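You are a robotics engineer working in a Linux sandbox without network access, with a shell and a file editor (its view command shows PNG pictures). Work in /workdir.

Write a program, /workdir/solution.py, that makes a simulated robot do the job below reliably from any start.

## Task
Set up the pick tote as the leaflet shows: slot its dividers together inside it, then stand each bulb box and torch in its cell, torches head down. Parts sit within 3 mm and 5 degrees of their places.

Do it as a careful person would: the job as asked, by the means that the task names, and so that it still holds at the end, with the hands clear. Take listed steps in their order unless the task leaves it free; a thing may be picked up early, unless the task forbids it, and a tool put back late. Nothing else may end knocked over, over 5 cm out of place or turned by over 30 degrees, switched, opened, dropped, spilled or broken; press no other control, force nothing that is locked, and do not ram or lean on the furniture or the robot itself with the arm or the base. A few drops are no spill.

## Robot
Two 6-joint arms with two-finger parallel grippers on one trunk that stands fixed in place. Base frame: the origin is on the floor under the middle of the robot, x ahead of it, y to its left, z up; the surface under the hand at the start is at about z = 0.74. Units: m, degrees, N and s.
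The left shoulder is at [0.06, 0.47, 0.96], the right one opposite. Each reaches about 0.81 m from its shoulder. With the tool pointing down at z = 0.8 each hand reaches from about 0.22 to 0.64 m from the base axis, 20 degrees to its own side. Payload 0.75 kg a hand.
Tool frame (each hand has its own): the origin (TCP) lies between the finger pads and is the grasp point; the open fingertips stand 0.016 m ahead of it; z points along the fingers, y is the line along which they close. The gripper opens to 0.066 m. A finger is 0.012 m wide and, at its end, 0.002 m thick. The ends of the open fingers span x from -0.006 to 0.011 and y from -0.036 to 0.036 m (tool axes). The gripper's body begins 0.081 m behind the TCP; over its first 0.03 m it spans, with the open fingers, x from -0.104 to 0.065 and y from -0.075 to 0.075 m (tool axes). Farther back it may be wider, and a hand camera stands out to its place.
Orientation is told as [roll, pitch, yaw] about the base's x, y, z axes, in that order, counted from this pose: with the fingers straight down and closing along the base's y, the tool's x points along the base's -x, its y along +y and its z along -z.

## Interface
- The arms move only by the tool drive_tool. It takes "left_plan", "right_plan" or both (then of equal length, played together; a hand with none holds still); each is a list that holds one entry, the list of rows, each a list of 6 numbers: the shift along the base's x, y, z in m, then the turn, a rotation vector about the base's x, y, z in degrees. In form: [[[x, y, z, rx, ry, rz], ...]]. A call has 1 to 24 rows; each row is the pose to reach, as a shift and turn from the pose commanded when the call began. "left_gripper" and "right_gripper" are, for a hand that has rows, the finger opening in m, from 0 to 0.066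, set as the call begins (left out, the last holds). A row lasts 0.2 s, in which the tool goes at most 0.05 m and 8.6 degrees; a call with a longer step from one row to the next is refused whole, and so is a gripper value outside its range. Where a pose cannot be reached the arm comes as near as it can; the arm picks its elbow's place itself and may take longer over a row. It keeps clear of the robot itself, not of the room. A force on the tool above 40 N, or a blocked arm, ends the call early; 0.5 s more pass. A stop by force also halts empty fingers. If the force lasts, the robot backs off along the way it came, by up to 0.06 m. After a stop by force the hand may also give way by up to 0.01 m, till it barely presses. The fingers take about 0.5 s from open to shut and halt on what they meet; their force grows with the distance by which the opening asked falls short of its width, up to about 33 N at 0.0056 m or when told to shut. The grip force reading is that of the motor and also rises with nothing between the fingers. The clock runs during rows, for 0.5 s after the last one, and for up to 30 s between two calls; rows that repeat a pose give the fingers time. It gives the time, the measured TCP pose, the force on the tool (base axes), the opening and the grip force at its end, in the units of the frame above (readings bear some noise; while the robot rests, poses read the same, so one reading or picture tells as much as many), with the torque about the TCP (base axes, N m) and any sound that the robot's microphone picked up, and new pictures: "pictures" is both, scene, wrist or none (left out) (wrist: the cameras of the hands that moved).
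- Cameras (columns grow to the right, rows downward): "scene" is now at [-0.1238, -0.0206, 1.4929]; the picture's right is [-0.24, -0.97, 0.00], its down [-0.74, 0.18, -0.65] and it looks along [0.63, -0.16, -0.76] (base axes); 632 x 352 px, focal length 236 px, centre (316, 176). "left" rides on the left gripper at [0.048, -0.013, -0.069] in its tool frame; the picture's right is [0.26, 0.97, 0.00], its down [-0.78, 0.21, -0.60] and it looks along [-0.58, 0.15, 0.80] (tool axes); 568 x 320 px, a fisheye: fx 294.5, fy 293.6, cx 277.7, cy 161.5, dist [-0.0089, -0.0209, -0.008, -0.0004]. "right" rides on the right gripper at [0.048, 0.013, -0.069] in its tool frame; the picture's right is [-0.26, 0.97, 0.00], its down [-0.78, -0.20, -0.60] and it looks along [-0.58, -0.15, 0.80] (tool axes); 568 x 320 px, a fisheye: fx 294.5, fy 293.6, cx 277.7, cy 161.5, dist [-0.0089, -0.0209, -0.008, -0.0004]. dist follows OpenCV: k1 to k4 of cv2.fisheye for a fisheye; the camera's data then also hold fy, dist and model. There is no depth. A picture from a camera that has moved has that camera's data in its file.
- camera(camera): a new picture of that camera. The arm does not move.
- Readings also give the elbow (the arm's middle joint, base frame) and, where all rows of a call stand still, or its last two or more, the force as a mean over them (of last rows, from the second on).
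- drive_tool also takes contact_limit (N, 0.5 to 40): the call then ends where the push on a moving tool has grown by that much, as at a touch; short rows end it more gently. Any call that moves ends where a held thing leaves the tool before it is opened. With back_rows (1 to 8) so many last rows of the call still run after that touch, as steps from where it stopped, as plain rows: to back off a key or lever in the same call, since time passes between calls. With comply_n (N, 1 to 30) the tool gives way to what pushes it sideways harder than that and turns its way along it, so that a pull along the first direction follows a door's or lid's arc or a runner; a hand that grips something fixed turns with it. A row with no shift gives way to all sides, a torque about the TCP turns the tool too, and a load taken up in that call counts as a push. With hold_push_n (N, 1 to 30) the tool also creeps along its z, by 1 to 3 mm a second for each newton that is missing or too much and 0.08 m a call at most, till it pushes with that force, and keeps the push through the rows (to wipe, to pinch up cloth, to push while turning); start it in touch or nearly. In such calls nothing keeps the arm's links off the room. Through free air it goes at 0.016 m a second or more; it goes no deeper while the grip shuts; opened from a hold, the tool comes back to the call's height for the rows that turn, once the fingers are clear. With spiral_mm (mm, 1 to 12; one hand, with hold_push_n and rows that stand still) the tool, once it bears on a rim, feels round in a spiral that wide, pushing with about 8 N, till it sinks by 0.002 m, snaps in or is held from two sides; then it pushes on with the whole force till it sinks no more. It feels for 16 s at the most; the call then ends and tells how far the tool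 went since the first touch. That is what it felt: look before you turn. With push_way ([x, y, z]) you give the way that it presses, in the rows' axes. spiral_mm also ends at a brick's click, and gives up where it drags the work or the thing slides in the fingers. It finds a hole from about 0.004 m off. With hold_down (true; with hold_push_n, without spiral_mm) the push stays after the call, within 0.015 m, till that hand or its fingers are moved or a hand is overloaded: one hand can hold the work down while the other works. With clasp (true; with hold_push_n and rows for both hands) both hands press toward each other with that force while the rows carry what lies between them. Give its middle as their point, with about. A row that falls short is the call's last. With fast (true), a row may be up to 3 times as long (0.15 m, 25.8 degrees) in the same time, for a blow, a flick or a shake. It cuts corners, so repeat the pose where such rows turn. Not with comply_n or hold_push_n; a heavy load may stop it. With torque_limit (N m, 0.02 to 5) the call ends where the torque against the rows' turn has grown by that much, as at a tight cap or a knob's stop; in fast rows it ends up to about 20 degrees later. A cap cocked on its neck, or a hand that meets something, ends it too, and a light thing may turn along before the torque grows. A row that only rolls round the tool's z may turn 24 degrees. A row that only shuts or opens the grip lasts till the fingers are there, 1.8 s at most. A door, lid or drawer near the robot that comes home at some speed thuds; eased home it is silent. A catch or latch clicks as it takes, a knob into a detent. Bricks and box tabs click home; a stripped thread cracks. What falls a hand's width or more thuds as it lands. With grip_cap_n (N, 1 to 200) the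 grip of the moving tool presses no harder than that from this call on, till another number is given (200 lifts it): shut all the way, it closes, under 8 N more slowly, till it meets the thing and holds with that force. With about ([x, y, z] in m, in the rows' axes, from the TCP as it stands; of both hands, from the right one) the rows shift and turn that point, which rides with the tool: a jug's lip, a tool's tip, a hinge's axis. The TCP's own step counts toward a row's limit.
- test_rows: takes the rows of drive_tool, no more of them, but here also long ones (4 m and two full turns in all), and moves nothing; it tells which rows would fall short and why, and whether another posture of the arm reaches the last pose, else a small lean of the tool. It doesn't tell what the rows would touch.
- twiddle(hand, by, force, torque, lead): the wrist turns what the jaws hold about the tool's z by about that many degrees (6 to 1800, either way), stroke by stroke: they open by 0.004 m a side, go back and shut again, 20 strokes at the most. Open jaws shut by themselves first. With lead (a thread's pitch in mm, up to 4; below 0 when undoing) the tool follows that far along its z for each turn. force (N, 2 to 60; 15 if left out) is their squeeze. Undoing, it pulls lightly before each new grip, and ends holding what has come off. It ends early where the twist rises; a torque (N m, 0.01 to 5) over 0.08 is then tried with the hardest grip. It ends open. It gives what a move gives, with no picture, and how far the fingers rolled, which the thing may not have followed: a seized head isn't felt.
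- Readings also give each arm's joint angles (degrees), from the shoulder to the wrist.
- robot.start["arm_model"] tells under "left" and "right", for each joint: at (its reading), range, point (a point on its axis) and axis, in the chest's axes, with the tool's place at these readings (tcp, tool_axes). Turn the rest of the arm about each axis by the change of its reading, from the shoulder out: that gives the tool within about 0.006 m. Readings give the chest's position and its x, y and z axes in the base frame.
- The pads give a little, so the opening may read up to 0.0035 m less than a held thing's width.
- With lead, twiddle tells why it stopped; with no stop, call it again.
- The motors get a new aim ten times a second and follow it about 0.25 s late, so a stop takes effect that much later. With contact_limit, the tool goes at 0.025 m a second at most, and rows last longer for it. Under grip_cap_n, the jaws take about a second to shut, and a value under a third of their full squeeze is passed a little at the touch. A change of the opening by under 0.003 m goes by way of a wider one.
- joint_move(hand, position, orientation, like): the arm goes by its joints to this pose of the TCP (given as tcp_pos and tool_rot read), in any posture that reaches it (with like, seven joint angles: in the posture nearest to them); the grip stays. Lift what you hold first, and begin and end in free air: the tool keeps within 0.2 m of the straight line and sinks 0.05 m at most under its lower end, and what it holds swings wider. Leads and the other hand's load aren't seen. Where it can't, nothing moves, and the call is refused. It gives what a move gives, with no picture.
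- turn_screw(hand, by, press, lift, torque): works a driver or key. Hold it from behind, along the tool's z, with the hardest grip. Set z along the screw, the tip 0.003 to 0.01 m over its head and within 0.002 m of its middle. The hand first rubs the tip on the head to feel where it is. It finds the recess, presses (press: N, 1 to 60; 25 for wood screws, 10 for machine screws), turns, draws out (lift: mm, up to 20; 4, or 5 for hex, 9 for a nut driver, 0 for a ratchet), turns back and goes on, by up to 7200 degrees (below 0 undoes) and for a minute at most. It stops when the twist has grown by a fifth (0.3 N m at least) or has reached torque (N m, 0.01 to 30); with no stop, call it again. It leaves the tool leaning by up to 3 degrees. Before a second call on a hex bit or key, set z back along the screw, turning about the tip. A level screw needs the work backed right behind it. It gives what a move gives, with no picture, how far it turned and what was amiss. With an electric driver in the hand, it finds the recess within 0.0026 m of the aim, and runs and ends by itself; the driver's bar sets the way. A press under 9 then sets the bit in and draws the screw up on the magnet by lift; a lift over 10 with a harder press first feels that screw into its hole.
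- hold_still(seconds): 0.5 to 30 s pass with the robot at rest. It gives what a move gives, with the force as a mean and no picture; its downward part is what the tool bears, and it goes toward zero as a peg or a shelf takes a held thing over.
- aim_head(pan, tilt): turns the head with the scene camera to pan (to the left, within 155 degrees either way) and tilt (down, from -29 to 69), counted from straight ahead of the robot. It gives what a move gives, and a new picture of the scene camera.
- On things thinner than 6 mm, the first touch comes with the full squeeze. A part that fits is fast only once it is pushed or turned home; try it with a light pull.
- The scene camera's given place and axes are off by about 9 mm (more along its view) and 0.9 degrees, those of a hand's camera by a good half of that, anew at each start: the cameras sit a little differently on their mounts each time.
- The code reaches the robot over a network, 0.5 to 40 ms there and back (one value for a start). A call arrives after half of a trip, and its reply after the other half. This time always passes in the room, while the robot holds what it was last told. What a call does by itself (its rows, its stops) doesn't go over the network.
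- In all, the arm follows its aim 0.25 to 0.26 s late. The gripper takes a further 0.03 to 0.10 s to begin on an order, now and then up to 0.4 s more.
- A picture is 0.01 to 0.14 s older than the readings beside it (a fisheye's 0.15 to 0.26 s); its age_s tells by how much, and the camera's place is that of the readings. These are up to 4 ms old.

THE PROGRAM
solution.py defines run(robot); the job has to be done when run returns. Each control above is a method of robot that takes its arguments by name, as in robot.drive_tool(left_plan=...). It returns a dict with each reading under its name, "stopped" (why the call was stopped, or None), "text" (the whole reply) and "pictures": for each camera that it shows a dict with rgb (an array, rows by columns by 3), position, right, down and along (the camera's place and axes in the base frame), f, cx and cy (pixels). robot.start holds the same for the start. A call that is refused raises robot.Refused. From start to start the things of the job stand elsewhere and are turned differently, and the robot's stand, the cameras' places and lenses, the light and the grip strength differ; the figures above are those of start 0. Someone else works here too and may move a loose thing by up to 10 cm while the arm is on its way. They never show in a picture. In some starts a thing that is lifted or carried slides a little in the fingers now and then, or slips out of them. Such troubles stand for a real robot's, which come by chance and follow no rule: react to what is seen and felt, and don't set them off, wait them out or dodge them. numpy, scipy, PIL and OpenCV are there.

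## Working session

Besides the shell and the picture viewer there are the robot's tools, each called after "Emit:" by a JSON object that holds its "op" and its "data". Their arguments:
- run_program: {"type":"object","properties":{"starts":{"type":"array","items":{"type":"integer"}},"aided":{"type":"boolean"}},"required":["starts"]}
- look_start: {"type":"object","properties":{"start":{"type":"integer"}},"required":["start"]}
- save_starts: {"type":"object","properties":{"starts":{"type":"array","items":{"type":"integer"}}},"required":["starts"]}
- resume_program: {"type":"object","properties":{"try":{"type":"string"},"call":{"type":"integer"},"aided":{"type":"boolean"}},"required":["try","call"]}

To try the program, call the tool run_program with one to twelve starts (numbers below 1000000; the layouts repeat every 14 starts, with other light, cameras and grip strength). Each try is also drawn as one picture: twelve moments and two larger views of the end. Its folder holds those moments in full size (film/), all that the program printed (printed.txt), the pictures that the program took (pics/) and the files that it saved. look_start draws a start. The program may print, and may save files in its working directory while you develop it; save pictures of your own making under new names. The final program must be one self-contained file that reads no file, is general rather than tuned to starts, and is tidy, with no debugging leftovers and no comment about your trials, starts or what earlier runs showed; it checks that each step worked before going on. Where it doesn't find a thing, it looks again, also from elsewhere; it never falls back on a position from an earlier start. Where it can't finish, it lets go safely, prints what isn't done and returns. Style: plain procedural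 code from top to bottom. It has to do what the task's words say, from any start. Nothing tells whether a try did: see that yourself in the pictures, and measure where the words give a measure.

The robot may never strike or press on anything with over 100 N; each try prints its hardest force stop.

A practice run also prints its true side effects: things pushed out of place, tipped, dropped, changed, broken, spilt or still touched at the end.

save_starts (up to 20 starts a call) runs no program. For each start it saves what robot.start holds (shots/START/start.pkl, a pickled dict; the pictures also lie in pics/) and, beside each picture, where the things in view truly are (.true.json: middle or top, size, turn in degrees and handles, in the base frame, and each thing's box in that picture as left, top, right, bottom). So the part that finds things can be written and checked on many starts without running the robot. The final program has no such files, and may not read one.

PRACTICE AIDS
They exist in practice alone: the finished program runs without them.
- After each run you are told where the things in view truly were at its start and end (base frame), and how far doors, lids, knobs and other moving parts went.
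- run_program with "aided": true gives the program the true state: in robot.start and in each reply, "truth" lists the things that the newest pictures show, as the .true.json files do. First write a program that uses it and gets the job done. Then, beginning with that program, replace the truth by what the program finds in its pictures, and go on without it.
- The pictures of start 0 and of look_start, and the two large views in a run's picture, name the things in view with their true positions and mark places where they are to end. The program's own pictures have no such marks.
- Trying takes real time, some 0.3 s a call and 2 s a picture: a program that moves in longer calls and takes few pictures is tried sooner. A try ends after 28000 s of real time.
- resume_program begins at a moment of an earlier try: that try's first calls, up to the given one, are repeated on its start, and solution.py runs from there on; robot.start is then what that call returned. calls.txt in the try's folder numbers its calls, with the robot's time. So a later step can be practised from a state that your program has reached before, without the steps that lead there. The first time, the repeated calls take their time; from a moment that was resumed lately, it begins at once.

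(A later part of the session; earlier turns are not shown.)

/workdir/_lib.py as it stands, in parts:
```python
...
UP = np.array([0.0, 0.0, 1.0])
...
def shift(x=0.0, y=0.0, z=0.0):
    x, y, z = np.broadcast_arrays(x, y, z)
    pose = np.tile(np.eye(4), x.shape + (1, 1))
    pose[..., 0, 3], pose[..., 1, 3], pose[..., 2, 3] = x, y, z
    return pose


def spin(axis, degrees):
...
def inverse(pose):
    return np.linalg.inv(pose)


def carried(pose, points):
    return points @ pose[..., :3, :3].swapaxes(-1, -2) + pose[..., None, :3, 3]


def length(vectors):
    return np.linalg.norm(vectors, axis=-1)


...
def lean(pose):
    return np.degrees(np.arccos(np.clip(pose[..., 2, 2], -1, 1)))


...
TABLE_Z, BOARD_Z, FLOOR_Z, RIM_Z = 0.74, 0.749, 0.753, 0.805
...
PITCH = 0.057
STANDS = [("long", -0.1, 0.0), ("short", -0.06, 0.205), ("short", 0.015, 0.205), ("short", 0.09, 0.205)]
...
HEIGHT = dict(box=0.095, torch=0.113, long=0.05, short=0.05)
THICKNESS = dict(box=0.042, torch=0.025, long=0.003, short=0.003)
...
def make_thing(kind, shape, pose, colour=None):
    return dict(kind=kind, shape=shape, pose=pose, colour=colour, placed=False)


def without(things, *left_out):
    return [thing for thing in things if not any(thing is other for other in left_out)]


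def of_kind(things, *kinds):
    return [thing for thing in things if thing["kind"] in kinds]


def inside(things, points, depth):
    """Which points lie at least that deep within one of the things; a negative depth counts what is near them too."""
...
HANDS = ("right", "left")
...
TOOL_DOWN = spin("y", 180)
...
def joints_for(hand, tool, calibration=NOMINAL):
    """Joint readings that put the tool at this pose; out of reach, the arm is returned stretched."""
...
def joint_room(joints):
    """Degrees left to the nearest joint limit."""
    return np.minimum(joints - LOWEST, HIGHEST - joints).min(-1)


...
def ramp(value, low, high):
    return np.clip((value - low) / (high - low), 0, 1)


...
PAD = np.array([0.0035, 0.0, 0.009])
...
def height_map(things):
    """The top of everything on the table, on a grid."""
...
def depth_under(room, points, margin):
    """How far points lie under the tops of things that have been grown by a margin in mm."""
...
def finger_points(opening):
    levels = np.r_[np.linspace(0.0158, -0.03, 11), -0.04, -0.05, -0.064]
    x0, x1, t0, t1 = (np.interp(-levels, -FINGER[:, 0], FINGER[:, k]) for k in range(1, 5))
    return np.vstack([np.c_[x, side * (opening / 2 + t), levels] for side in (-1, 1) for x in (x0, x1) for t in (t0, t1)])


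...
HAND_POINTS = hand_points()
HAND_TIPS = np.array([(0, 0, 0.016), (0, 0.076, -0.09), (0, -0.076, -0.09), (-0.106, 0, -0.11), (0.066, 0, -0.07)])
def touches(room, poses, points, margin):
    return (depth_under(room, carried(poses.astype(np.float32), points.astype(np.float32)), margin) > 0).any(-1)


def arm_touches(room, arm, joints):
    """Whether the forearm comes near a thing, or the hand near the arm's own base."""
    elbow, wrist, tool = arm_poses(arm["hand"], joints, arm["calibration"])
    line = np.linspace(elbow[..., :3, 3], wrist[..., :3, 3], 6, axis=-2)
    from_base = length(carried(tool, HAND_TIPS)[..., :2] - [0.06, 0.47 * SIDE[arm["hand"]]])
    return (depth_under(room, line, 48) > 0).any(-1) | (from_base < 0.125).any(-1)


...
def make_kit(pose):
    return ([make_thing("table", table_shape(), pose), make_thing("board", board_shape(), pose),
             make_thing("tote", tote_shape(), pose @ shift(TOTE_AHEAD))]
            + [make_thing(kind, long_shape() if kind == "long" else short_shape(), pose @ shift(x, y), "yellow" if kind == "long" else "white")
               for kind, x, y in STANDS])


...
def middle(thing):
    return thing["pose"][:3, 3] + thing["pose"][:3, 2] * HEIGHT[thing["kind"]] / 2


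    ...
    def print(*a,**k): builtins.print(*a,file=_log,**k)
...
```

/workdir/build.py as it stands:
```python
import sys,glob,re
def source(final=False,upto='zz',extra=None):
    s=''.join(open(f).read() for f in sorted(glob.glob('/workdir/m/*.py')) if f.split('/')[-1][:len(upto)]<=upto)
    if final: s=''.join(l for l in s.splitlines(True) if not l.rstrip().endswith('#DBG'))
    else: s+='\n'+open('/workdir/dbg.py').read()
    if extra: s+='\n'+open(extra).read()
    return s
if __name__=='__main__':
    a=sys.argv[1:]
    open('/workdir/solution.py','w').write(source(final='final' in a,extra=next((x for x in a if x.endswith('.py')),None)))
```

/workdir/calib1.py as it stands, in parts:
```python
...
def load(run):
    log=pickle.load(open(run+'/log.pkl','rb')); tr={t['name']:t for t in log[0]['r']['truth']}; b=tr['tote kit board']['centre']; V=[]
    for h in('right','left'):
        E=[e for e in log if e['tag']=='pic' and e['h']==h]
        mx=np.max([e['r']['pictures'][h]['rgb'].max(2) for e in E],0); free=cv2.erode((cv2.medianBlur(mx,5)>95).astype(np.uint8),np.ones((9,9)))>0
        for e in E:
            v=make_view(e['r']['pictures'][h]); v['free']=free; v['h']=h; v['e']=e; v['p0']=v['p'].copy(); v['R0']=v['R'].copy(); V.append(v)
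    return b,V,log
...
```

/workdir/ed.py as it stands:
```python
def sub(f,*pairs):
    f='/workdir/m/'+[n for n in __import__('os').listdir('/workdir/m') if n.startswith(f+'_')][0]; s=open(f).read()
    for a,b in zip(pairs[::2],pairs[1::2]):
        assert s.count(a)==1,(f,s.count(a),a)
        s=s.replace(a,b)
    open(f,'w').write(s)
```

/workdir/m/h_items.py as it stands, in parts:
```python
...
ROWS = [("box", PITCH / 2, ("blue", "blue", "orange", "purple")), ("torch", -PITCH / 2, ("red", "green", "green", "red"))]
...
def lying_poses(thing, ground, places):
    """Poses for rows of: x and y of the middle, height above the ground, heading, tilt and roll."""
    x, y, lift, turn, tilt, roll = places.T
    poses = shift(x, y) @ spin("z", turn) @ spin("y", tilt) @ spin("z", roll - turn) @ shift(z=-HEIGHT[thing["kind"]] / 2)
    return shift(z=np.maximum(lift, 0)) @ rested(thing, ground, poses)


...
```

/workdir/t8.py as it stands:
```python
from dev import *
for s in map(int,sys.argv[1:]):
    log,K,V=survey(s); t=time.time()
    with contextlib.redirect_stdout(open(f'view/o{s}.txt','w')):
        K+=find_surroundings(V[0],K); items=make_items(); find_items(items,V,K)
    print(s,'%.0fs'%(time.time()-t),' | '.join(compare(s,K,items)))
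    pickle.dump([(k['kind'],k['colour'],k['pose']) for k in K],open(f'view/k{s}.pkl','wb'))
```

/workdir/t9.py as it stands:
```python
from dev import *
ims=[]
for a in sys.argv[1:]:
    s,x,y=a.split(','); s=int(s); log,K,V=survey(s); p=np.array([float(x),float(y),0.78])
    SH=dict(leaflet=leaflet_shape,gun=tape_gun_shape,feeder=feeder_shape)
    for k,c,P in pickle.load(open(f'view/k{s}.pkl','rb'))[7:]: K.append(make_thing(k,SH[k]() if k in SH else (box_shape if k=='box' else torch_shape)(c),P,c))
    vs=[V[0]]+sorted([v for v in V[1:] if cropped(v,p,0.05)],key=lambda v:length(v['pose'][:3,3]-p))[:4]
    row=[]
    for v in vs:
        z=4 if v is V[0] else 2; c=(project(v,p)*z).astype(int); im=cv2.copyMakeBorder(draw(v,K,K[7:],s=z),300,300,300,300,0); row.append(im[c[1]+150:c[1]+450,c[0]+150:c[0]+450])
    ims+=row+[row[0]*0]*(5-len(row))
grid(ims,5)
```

```bash
cd /workdir && cat > m/i_plan.py <<'EOF'


# ---------------------------------------------------------------- planning grips

def grip_poses(alongs, heights, angles):
    """Tool poses in a thing's frame. The fingers close along its x and are tilted about that line."""
    y, z, angle = np.array(list(itertools.product(alongs, heights, angles)), float).T
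    return shift(0, y, z) @ spin("x", angle) @ spin("z", 90) @ TOOL_DOWN @ shift(*-PAD)


GRIPS = dict(box=grip_poses([0], (0.083, 0.072, 0.06), range(-96, 97, 12)),
             torch=grip_poses([0], (0.092, 0.08, 0.066), range(-96, 97, 12)),
             long=grip_poses((-0.018, 0.018), [0.041], range(-48, 49, 8)),
             short=grip_poses((-0.03, -0.022, 0.022, 0.03), [0.041], range(-48, 49, 8)))
COPIES = {kind: spin("z", np.arange(0, 360, step)) for kind, step in dict(box=90, torch=15, long=180, short=180).items()}
OPENINGS = dict(box=(0.062, 0.055, 0.049), torch=(0.052, 0.043, 0.035), long=(0.022, 0.015, 0.01), short=(0.022, 0.015, 0.01))
BACK_OFF = 0.06
REGRIP_COST = 1.2


def tool_costs(arm, room, kind, tools):
    """How awkward each tool pose is for gripping or letting go; infinite where it is out of reach or blocked."""
    stages = np.stack([tools, tools @ shift(z=-BACK_OFF), shift(z=BACK_OFF) @ tools])
    joints = joints_for(arm["hand"], stages, arm["calibration"])
    spare, swing = joint_room(joints).min(0), np.abs(joints - joints[0]).max((0, 2))
    costs = np.full(len(tools), np.inf)
    some = np.nonzero((spare > 0) & (swing < 50))[0]
    stages, joints, tools = stages[:, some], joints[:, some], tools[some]
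    narrow, wide = finger_points(OPENINGS[kind][2]), finger_points(OPENINGS[kind][0])
    blocked = touches(room, tools, narrow, 1) | touches(room, tools, HAND_POINTS, 3) | arm_touches(room, arm, joints[0])
    for way in (0.02, 0.04, BACK_OFF):
        blocked |= touches(room, tools @ shift(z=-way), np.vstack([narrow[::2], HAND_TIPS]), 1)
    costs[some] = (np.where(blocked, np.inf, 0) + 0.4 * ((180 - lean(tools)) / 45) ** 2 + 2 * tools[:, 2, 1] ** 2
                   + ramp(spare[some], 16, 0) ** 2 + ramp(swing[some], 20, 50) + 0.4 * ramp(joints[0, :, 2], 65, 24) ** 2
                   + 1.0 * touches(room, tools, narrow, 3) + 0.3 * touches(room, tools, wide, 4)
                   + 1.0 * touches(room, tools, HAND_POINTS, 7) + 0.3 * touches(room, tools, HAND_POINTS, 15))
    return costs


def grip_costs(arm, room, kind, poses, grips, skew=0.55):
    """For each pose of a thing and each grip, the cost with the best of the thing's equal turns, and that turn."""
    turned = poses[:, None] @ COPIES[kind]
    upward = turned[..., 2, :3]
    node, copy, grip = np.nonzero((upward @ grips[:, :3, 2].T < -0.35) & (np.abs(upward @ grips[:, :3, 1].T) < skew))
    costs = np.full(turned.shape[:2] + (len(grips),), np.inf)
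    if len(node):
        costs[node, copy, grip] = tool_costs(arm, room, kind, turned[node, copy] @ grips[grip])
    return costs.min(1), COPIES[kind][costs.argmin(1)]


def resting_spots(thing, things, room, lying):
    """Free, level places where a thing can be put down between two grips."""
    board = of_kind(things, "board")
    if thing["kind"] in ("long", "short"):
        stands = [board[0]["pose"] @ shift(x, y) for kind, x, y in STANDS if "long" == kind or thing["kind"] == kind]
        return np.reshape([pose for pose in stands if not inside(things, carried(pose, 0.035 * UP[None]), -0.01)[0]], (-1, 4, 4))
    ground, centres = height_map(board), np.mgrid[0.27:0.66:0.02, -0.56:0.57:0.02].reshape(2, -1).T
    centres = centres[np.argsort(length((centres - board[0]["pose"][:2, 3] * [0.8, 0]) * [1, 0.6]))]
    postures = [(0, 0, roll) for roll in ((0, 22, 45, 68) if thing["kind"] == "box" else (0,))]
    postures += [(turn, 90 if thing["kind"] == "box" else 94, turn + 90) for turn in range(0, 360, 30) if lying]
    spots = []
    for posture in postures:
        poses = lying_poses(thing, ground, np.array([(x, y, 0, *posture) for x, y in centres]))
        footprint = carried(poses, np.vstack([thing["shape"]["corners"] * [1.35, 1.35, 1.05], thing["shape"]["points"][::6]])) * [1, 1, 0]
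        free = depth_under(room, footprint, 18).max(1) - 0.018 - depth_under(ground, footprint, 0).min(1) < 0.002
        for _ in range(22):
            if free.any():
                spots.append(poses[free.argmax()])
                free &= length(centres - centres[free.argmax()]) > 0.075
    return np.reshape(spots, (-1, 4, 4))


def routes(arms, things, thing, goals):
    """Ways to each goal: the poses that they may pass, the cost from each of these on, and the cost for each arm and grip."""
    kind, room = thing["kind"], height_map(things)
    spots = resting_spots(thing, things, room, lying=True)
    table = np.stack([grip_costs(arm, room, kind, spots, GRIPS[kind], 0.1)[0] for arm in arms], 1)
    table += 0.3 * (lean(spots) > 45)[:, None, None]
    room, found = height_map(without(things, thing)), []
    for goal in goals:
        direct = onward = 1.5 * np.array([grip_costs(arm, room, kind, goal[None], GRIPS[kind])[0][0] for arm in arms])
        for _ in range(3):
            values = REGRIP_COST + (table + onward).min((1, 2))
            onward = np.minimum(direct, (table + values[:, None, None]).min(0, initial=np.inf))
        found.append(dict(poses=np.vstack([goal[None], spots]), values=np.r_[0, values], onward=onward))
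    return found


def plan_moves(arms, things, thing, goals):
    """For each goal, the route there with its cost, and the arm and the grip to begin with."""
    kind, room = thing["kind"], height_map(without(things, thing))
    costs, copies = zip(*(grip_costs(arm, room, kind, thing["pose"][None], GRIPS[kind]) for arm in arms))
    plans = routes(arms, things, thing, goals)
    for plan in plans:
        total = np.vstack(costs) + plan["onward"] + thing["grudge"]
        hand, grip = np.unravel_index(total.argmin(), total.shape)
        plan.update(cost=total.min(), arm=arms[hand], grip=copies[hand][0, grip] @ GRIPS[kind][grip], choice=(hand, grip))
    return plans


def plan_put(arm, things, plan):
    """The pose on the route in which the held thing is best put down, and whether that is its goal; None if there is none."""
    thing = arm["load"]
    costs, copies = grip_costs(arm, height_map(without(things, thing)), thing["kind"], plan["poses"], inverse(arm["in_hand"])[None], 0.3)
    total = costs[:, 0] * np.where(plan["values"] == 0, 1.5, 1) + 0.3 * (lean(plan["poses"]) > 45) + np.minimum(plan["values"], 50)
    best = total.argmin()
    return (plan["poses"][best] @ copies[best, 0], best == 0) if np.isfinite(total[best]) else None


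def goal_poses(things, thing):
    """The places in the tote where this thing belongs and that aren't taken by another."""
    floor = of_kind(things, "tote")[0]["pose"] @ shift(z=FLOOR_Z - BOARD_Z)
    places = dict(long=[floor], short=[floor @ shift(y=y) @ spin("z", 90) for y in (PITCH, 0, -PITCH)])
    for kind, x, colours in ROWS:
        places[kind] = [floor @ shift(x, (1.5 - k) * PITCH) for k, colour in enumerate(colours) if colour == thing["colour"]]
    taken = [other["pose"][:3, 3] for other in of_kind(without(things, thing), thing["kind"]) if other["placed"]]
    return [goal for goal in places[thing["kind"]] if all(length(goal[:3, 3] - point) > 0.02 for point in taken)]


def next_move(arms, things, waiting):
    """Shares out the places among alike things at the least cost, and returns the easiest thing with its plan."""
    options = []
    for colour in {thing["colour"] for thing in waiting}:
        alike = [thing for thing in waiting if thing["colour"] == colour]
        plans = [plan_moves(arms, things, thing, goal_poses(things, thing)) for thing in alike]
        shares = itertools.permutations(range(len(plans[0])), len(alike))
        share = min(shares, key=lambda share: sum(min(row[k]["cost"], 50) for row, k in zip(plans, share)))
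        options += [(thing, row[k]) for thing, row, k in zip(alike, plans, share)]
    return min(options, key=lambda option: option[1]["cost"])
EOF
python3 - <<'EOF'
from ed import sub
sub('b','colour=colour, placed=False)','colour=colour, placed=False, grudge=0)')
EOF
cat >> dev.py <<'EOF'
def found_things(s):
    k=pickle.load(open(f'/workdir/view/k{s}.pkl','rb')); K=make_kit(k[1][2]); SH=dict(leaflet=leaflet_shape,gun=tape_gun_shape,feeder=feeder_shape)
    return K+[make_thing(kk,SH[kk]() if kk in SH else (box_shape if kk=='box' else torch_shape)(c),P,c) for kk,c,P in k[7:]]
EOF
cat > t10.py <<'EOF'
from dev import *
for s in map(int,sys.argv[1:]):
    K=found_things(s); log=pickle.load(open(f'runs/011_start{s}/log.pkl','rb')); arms=[log[h] for h in HANDS]; t=time.time(); out=[]
    for kind in ('long','short','box','torch'):
        for _ in range(12):
            w=[k for k in of_kind(K,kind) if not k['placed']]
            if not w: break
            th,p=next_move(arms,K,w)
            if not np.isfinite(p['cost']): out.append('!!%s stuck'%[x['colour'] for x in w]); break
            a=dict(p['arm'],load=th,in_hand=inverse(p['grip'])); P,fin=plan_put(a,K,p)
            out.append('%s%s %.1f %d>%d%s'%(th['colour'][:2],a['hand'][0].upper(),p['cost'],180-lean(th['pose']@p['grip']),180-lean(P@p['grip']),'' if fin else '(%s)'%('lie' if lean(P)>45 else 'st')))
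            th['pose']=P; th['placed']=fin
    print(s,'%.0fs'%(time.time()-t),' | '.join(out),flush=True)
EOF
export OMP_NUM_THREADS=1; python3 t10.py 14 15 16 17 18 20 > view/p1.txt & sleep 2; python3 t10.py 21 22 23 24 25 > view/p2.txt; wait; cat view/p[12].txt
```

```text
14 36s yeR 0.0 7>7 | whL 0.8 32>32 | whL 1.3 16>16(st) | whR 0.0 0>0 | whL 1.3 16>16(st) | whR 0.0 7>7 | blR 0.3 23>24 | puR 0.5 16>35 | blL 0.6 23>24 | orL 1.3 0>0(st) | orR 0.1 11>11 | reR 0.0 0>0 | grR 0.0 0>0 | reR 0.3 23>24 | grR 1.1 44>48
15 42s yeR 0.0 0>0 | whL 0.2 16>16 | whR 0.3 24>24 | whL 1.2 7>7(st) | whR 0.0 0>0 | puR 0.0 0>0 | blR 0.1 11>11 | blL 0.2 11>11 | orL 1.2 0>0(st) | orR 0.0 0>0 | reR 0.0 0>0 | grR 0.0 0>0 | reR 0.1 11>11 | grR 3.9 21>2(lie) | grR 1.3 34>59
16 39s yeL 0.1 16>16 | whL 0.0 0>0 | whL 0.1 16>16 | whL 1.1 32>32 | puR 0.2 11>11 | orL 0.7 35>35 | blL 1.0 41>48 | blR 2.1 28>59(st) | blL 0.1 0>0 | reR 0.0 0>0 | grR 0.1 11>11 | grR 0.4 23>24 | reR 1.7 36>35(st) | reL 0.0 0>0
17 36s yeR 0.1 16>16 | whL 0.1 16>16 | whL 1.0 32>32 | whL 1.2 0>0(st) | whR 0.0 0>0 | blR 0.7 35>35 | blL 0.7 36>36 | orL 1.4 0>0(st) | orR 0.2 11>11 | !!['purple'] stuck | reR 0.0 0>0 | grR 0.1 0>0 | reR 1.5 32>59 | !!['green'] stuck
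18 33s yeR 0.1 16>16 | whL 0.1 7>7 | whL 0.8 32>32 | whL 1.2 0>0(st) | whR 0.0 0>0 | puR 0.0 0>0 | blL 0.1 11>11 | blR 0.7 23>24 | !!['orange'] stuck | reR 0.0 0>0 | grR 0.0 0>0 | reR 0.6 24>24 | grR 1.0 36>36
20 42s yeR 0.0 0>0 | whR 0.0 7>7 | whR 0.3 16>16 | whR 2.0 32>32 | puR 0.0 0>0 | blR 0.0 0>0 | orL 1.3 11>11(st) | orR 0.0 0>0 | !!['blue'] stuck | grR 0.0 0>0 | reR 0.0 0>0 | grR 0.0 0>0 | !!['red'] stuck
21 44s yeR 0.0 0>0 | whR 0.1 7>7 | whR 0.4 24>24 | whL 1.3 7>7(st) | whR 0.1 7>7 | puR 0.0 0>0 | blL 0.7 35>35 | orL 3.2 6>6(lie) | orR 1.1 42>48 | !!['blue'] stuck | grR 0.0 0>0 | reR 0.0 0>0 | reR 2.9 2>2(lie) | reR 1.1 46>48 | !!['green'] stuck
22 40s yeR 0.1 7>7 | whL 0.1 16>16 | whL 0.9 32>32 | whL 1.2 0>0(st) | whR 0.0 0>0 | puR 0.0 0>0 | blL 0.2 4>24 | blR 0.6 23>24 | orL 1.4 0>0(st) | orR 0.2 11>11 | grR 0.0 0>0 | grR 0.3 11>11 | reR 0.3 24>24 | !!['red'] stuck
23 45s yeR 0.0 0>0 | whR 0.0 7>7 | whR 0.3 24>24 | whL 1.3 7>7(st) | whR 0.0 7>7 | blL 0.6 23>24 | orL 1.2 0>0(st) | orR 0.0 0>0 | puR 7.0 6>6(lie) | puR 1.8 41>48 | !!['blue'] stuck | reR 0.0 0>0 | grR 0.0 0>0 | reR 0.0 0>0 | grR 0.1 12>11
24 39s yeL 0.2 16>16 | whL 0.0 0>0 | whL 0.2 16>16 | whL 1.2 32>32 | blL 0.1 11>11 | puR 0.1 11>11 | blL 0.3 24>24 | orL 1.3 35>36 | reR 0.0 0>0 | grR 0.7 36>36 | reR 1.4 0>0(st) | reL 0.2 11>11 | !!['green'] stuck
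25 37s yeR 0.0 0>0 | whL 0.0 0>0 | whL 0.3 16>16 | whL 1.2 0>0(st) | whR 0.0 0>0 | blL 0.1 11>11 | blR 0.2 11>11 | puR 2.9 19>59(st) | puR 0.0 0>0 | orL 4.7 39>6(lie) | orL 1.5 54>35 | grR 0.0 0>0 | reR 0.0 0>0 | grR 0.1 12>11 | reR 0.3 23>24
```

```bash
cd /workdir && ls m && python3 - <<'EOF'
from ed import sub
sub('i','''GRIPS = dict(box=grip_poses([0], (0.083, 0.072, 0.06), range(-96, 97, 12)),
             torch=grip_poses([0], (0.092, 0.08, 0.066), range(-96, 97, 12)),''','''GRIPS = dict(box=np.vstack([grip_poses([0], (0.083, 0.072, 0.06), range(-96, 97, 12)), grip_poses([0], (0.045, 0.025), SIDEWAYS)]),
             torch=np.vstack([grip_poses([0], (0.092, 0.08, 0.066), range(-96, 97, 12)), grip_poses([0], (0.07, 0.054), SIDEWAYS)]),''',
'''GRIPS = dict(box''','''SIDEWAYS = [side * angle for side in (-1, 1) for angle in (75, 90, 102, 114, 126, 138)]
GRIPS = dict(box''')
EOF
cat > t11.py <<'EOF'
from dev import *
for a in sys.argv[1:]:
    s,x,y=a.split(','); s=int(s); K=found_things(s); log=pickle.load(open(f'runs/011_start{s}/log.pkl','rb'))
    th=min(K[7:],key=lambda t:length(t['pose'][:2,3]-[float(x),float(y)]) if t['kind'] in HEIGHT else 9); kind=th['kind']
    room=height_map(without(K,th)); print(s,th['colour'],th['pose'][:3,3],'axis',th['pose'][:3,2])
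    for h in HANDS:
        arm=log[h]; T=(th['pose']@COPIES[kind][:,None]@GRIPS[kind]).reshape(-1,4,4); T=T[(T[:,2,2]<-0.35)&(abs(T[:,2,1])<0.55)]
        J=joints_for(h,np.stack([T,T@shift(z=-0.06),shift(z=0.06)@T]),arm['calibration']); r=joint_room(J); ok=r.min(0)>0
        if (r[0]>0).any():
            n=finger_points(OPENINGS[kind][2]); c=tool_costs(arm,room,kind,T)
            print('  ',h,len(T),'reach',(r>0).sum(1),ok.sum(),'fing free',(ok&~touches(room,T,n,1)).sum(),'hand free',(ok&~touches(room,T,HAND_POINTS,3)).sum(),'arm free',(ok&~arm_touches(room,arm,J[0])).sum(),'finite',np.isfinite(c).sum(),'min %.1f'%c.min())
    p=plan_moves([log[h] for h in HANDS],K,th,goal_poses(K,th)); print('   plan',[round(float(q['cost']),1) for q in p])
EOF
export OMP_NUM_THREADS=1; python3 t11.py 17,.635,-.13 17,.697,-.33 18,.635,.069 20,.648,.054 20,.692,-.522 21,.56,-.179 21,.56,-.11 22,.689,-.395 23,.56,-.54 24,.69,-.347
```

```text
a_base.py
b_shapes.py
c_arm.py
d_vision.py
e_room.py
f_motion.py
g_survey.py
h_items.py
i_plan.py
17 purple [ 0.59 -0.11  0.76] axis [ 0.99 -0.09  0.13]
   right 66 reach [11 14 12] 11 fing free 11 hand free 0 arm free 11 finite 0 min inf
   plan [inf]
17 green [ 0.64 -0.31  0.76] axis [ 1.    0.04 -0.07]
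   right 240 reach [28 36 35] 27 fing free 16 hand free 21 arm free 27 finite 13 min 0.4
   plan [3.5, 3.5]
18 orange [0.61 0.11 0.76] axis [ 0.62 -0.78 -0.01]
   left 66 reach [ 8 12 10] 8 fing free 8 hand free 1 arm free 8 finite 1 min 1.5
   plan [5.0]
20 blue [0.61 0.02 0.76] axis [0.89 0.45 0.01]
   plan [inf, inf]
20 red [ 0.64 -0.53  0.76] axis [ 1.   -0.02 -0.08]
   right 240 reach [33 36 36] 32 fing free 25 hand free 24 arm free 24 finite 16 min 0.2
   plan [3.9, 3.9]
21 blue [ 0.56 -0.19  0.76] axis [0.99 0.11 0.01]
   right 66 reach [17 19 18] 17 fing free 0 hand free 9 arm free 17 finite 0 min inf
   plan [inf, inf]
21 green [ 0.57 -0.13  0.76] axis [0.97 0.04 0.23]
   right 360 reach [55 69 65] 52 fing free 8 hand free 28 arm free 52 finite 2 min 2.2
   plan [5.1, 5.1]
22 red [ 0.64 -0.4   0.76] axis [ 1.    0.02 -0.07]
   right 240 reach [37 42 37] 35 fing free 33 hand free 29 arm free 35 finite 27 min 0.3
   plan [3.3, 3.3]
23 blue [ 0.55 -0.53  0.76] axis [ 0.82 -0.58  0.01]
   right 66 reach [34 33 35] 33 fing free 21 hand free 31 arm free 33 finite 19 min 0.0
   plan [2.9, 2.9]
24 green [ 0.61 -0.34  0.76] axis [ 1.   -0.04 -0.08]
   right 240 reach [31 39 36] 31 fing free 26 hand free 27 arm free 31 finite 23 min 0.3
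   plan [3.4, 3.4]
```

```bash
cd /workdir && python3 - <<'EOF'
s=open('m/i_plan.py').read()
a=s.index('def grip_poses'); b=s.index('def tool_costs')
s=s[:a]+'''def grip_poses(alongs, heights, angles, short_by=0.0):
    """Tool poses in a thing's frame. The fingers close along its x and are tilted about that line."""
    y, z, angle = np.array(list(itertools.product(alongs, heights, angles)), float).T
    return shift(0, y, z) @ spin("x", angle) @ spin("z", 90) @ TOOL_DOWN @ shift(*(-PAD - short_by * UP))


FROM_ABOVE = range(-72, 73, 12)
SIDEWAYS = [side * angle for side in (-1, 1) for angle in (78, 90, 102, 114, 126, 138)]
GRIPS = dict(box=np.vstack([grip_poses([0], (0.083, 0.072, 0.06), FROM_ABOVE), grip_poses([0], (0.07, 0.047), SIDEWAYS),
                            grip_poses([0], (0.047, 0.022), SIDEWAYS, 0.008)]),
             torch=np.vstack([grip_poses([0], (0.092, 0.08, 0.066), FROM_ABOVE), grip_poses([0], (0.085, 0.07, 0.054), SIDEWAYS)]),
             long=grip_poses((-0.018, 0.018), [0.041], range(-48, 49, 8)),
             short=grip_poses((-0.03, -0.022, 0.022, 0.03), [0.041], range(-48, 49, 8)))
TURNS = dict(box=np.arange(0, 360, 90), torch=np.arange(0, 360, 15), long=np.array([0, 180]), short=np.array([0, 180]))
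FINGER_PLAY = (0.02, 0.013, 0.007)
BACK_OFF = 0.06
REGRIP_COST = 1.2


'''+s[b:]
a=s.index('def grip_costs'); b=s.index('def resting_spots')
s=s[:a]+'''def grip_costs(arm, room, kind, poses, grips, slant=0.55, skew=0):
    """For each pose of a thing and each grip, the cost with the best of the thing's equal turns, and that turn."""
    turns = spin("z", TURNS[kind] + skew)
    turned = poses[:, None] @ turns
    upward = turned[..., 2, :3]
    node, turn, grip = np.nonzero((upward @ grips[:, :3, 2].T < -0.35) & (np.abs(upward @ grips[:, :3, 1].T) < slant))
    costs = np.full(turned.shape[:2] + (len(grips),), np.inf)
    if len(node):
        costs[node, turn, grip] = tool_costs(arm, room, THICKNESS[kind] + abs(skew) / 3000, turned[node, turn] @ grips[grip])
    return costs.min(1) + abs(skew) / 9, turns[costs.argmin(1)]


'''+s[b:]
a=s.index('def routes'); b=s.index('def goal_poses')
s=s[:a]+'''def stopovers(arms, things, thing):
    """Resting spots for this kind of thing, and the cost of each for each arm and grip."""
    room = height_map(things)
    spots = resting_spots(thing, things, room)
    table = np.stack([grip_costs(arm, room, thing["kind"], spots, GRIPS[thing["kind"]], 0.1)[0] for arm in arms], 1)
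    return spots, table + 0.3 * (lean(spots) > 45)[:, None, None]


def plan_moves(arms, things, thing, spots, table, aside=False):
    """A plan for each place that is open to the thing: the poses on the way with the cost left from each, and the first grip.

    With aside, the plans only lead to a resting spot.
    """
    kind, room = thing["kind"], height_map(without(things, thing))
    skews = (0, -11, 11, -22, 22) if kind == "box" and lean(thing["pose"]) > 45 else (0,)
    picks = [[grip_costs(arm, room, kind, thing["pose"][None], GRIPS[kind], skew=skew) for arm in arms] for skew in skews]
    pick_costs = np.array([[costs[0] for costs, _ in row] for row in picks]) + thing["grudge"]
    plans = []
    for goal in goal_poses(things, thing):
        direct = onward = 1.5 * np.array([grip_costs(arm, room, kind, goal[None], GRIPS[kind])[0][0] for arm in arms])
        for _ in range(3):
            values = np.minimum(REGRIP_COST + (table + onward).min((1, 2)), 30)
            detour = (table + values[:, None, None]).min(0, initial=np.inf)
            onward = np.minimum(direct, detour)
        total = pick_costs + (detour if aside else onward)
        skew, hand, grip = np.unravel_index(total.argmin(), total.shape)
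        plans.append(dict(thing=thing, cost=total.min(), arm=arms[hand], grip=picks[skew][hand][1][0, grip] @ GRIPS[kind][grip],
                          choice=(hand, grip), poses=np.vstack([goal[None], spots]), values=np.r_[np.inf if aside else 0, values]))
    return plans


def plan_put(arm, things, plan):
    """The pose on the way in which the held thing is best put down, and whether that is its place; None if there is none."""
    thing, poses = arm["load"], plan["poses"]
    costs, turns = grip_costs(arm, height_map(without(things, thing)), thing["kind"], poses, inverse(arm["in_hand"])[None])
    total = costs[:, 0] * np.where(plan["values"] == 0, 1.5, 1) + 0.3 * (lean(poses) > 45) + plan["values"]
    best = total.argmin()
    return (poses[best] @ turns[best, 0], best == 0) if np.isfinite(total[best]) else None


'''+s[b:]
a=s.index('def next_move')
s=s[:a]+'''def next_move(arms, things, waiting):
    """Shares out the places among alike things at the least cost, and returns the plan for the most awkward thing.

    Where none can be gripped, the plan sets a neighbour aside. Returns None if that doesn't help either.
    """
    options, ways = [], stopovers(arms, things, waiting[0])
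    for colour in sorted({thing["colour"] for thing in waiting}):
        plans = [plan_moves(arms, things, thing, *ways) for thing in waiting if thing["colour"] == colour]
        shares = itertools.permutations(range(len(plans[0])), len(plans))
        share = min(shares, key=lambda share: sum(min(row[k]["cost"], 50) for row, k in zip(plans, share)))
        options += [row[k] for row, k in zip(plans, share)]
    for plan in sorted(options, key=lambda plan: -plan["cost"]):
        if plan["cost"] > 3:
            for other in of_kind(without(things, plan["thing"]), "box", "torch"):
                if not other["placed"] and length(middle(other) - middle(plan["thing"])) < 0.16:
                    freed = min(p["cost"] for p in plan_moves(arms, without(things, other), plan["thing"], *ways))
                    if freed < min(plan["cost"] - 1.8, 20):
                        clearing = plan_moves(arms, things, other, *stopovers(arms, things, other), aside=True)[0]
                        if clearing["cost"] < 20:
                            return clearing
        if plan["cost"] < 20:
            return plan
    return None
'''
open('m/i_plan.py','w').write(s)
from ed import sub
sub('i','def tool_costs(arm, room, kind, tools)','def tool_costs(arm, room, thickness, tools)','finger_points(OPENINGS[kind][2]), finger_points(OPENINGS[kind][0])','finger_points(thickness + FINGER_PLAY[2]), finger_points(thickness + FINGER_PLAY[0])',
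'def resting_spots(thing, things, room, lying)','def resting_spots(thing, things, room)',' for turn in range(0, 360, 30) if lying]',' for turn in range(0, 360, 30)]')
s=open('t10.py').read()
s=s.replace("th,p=next_move(arms,K,w)\n            if not np.isfinite(p['cost']):","p=next_move(arms,K,w)\n            if p is None:").replace("            a=dict(","            th=p['thing']; sk=abs((th['pose']@p['grip'])[2,1]); a=dict(").replace("'%s%s %.1f %d>%d%s'%(","'%s%s%s %.1f %d>%d%s'%('~' if sk>0.15 else '',").replace("out.append('%s%s%s","(p['cost']>1.5 or not fin) and out.append('%s%s%s")
open('t10.py','w').write(s)
EOF
export OMP_NUM_THREADS=1; python3 t10.py 14 15 16 17 18 20 > view/p1.txt & sleep 2; python3 t10.py 21 22 23 24 25 > view/p2.txt; wait; cat view/p[12].txt
```

```text
14 17s whL 1.3 16>16(st) | whL 2.7 0>0(st) | orL 1.3 0>0(st)
15 23s whL 1.2 7>7(st) | orL 1.2 0>0(st) | ~grR 3.2 27>7(lie)
16 20s blR 2.1 28>59(st)
17 25s whL 1.2 0>0(st) | puR 4.5 31>24(lie) | orL 1.4 0>0(st) | grR 3.5 32>31(lie)
18 24s whL 1.2 0>0(st) | orL 4.3 35>36(lie)
20 39s whR 2.0 32>32 | orL 1.3 11>11(st) | !!['blue'] stuck | reR 3.3 31>32(lie)
21 28s whL 1.4 24>24(st) | blR 4.2 12>11(lie) | orL 3.0 0>0(lie) | ~grR 3.3 27>7(lie) | reR 2.9 3>3(lie)
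22 24s whL 1.2 0>0(st) | orL 1.3 0>0(st) | reR 3.3 21>20(lie)
23 26s whL 1.4 16>16(st) | puR 3.5 12>11(lie) | blR 3.1 0>0(lie) | orL 1.2 0>0(st)
24 24s grR 3.4 20>20(lie)
25 40s whL 1.2 0>0(st) | blL 1.3 11>11(st) | orL 4.0 45>11(lie) | puR 2.9 19>59(st)
```

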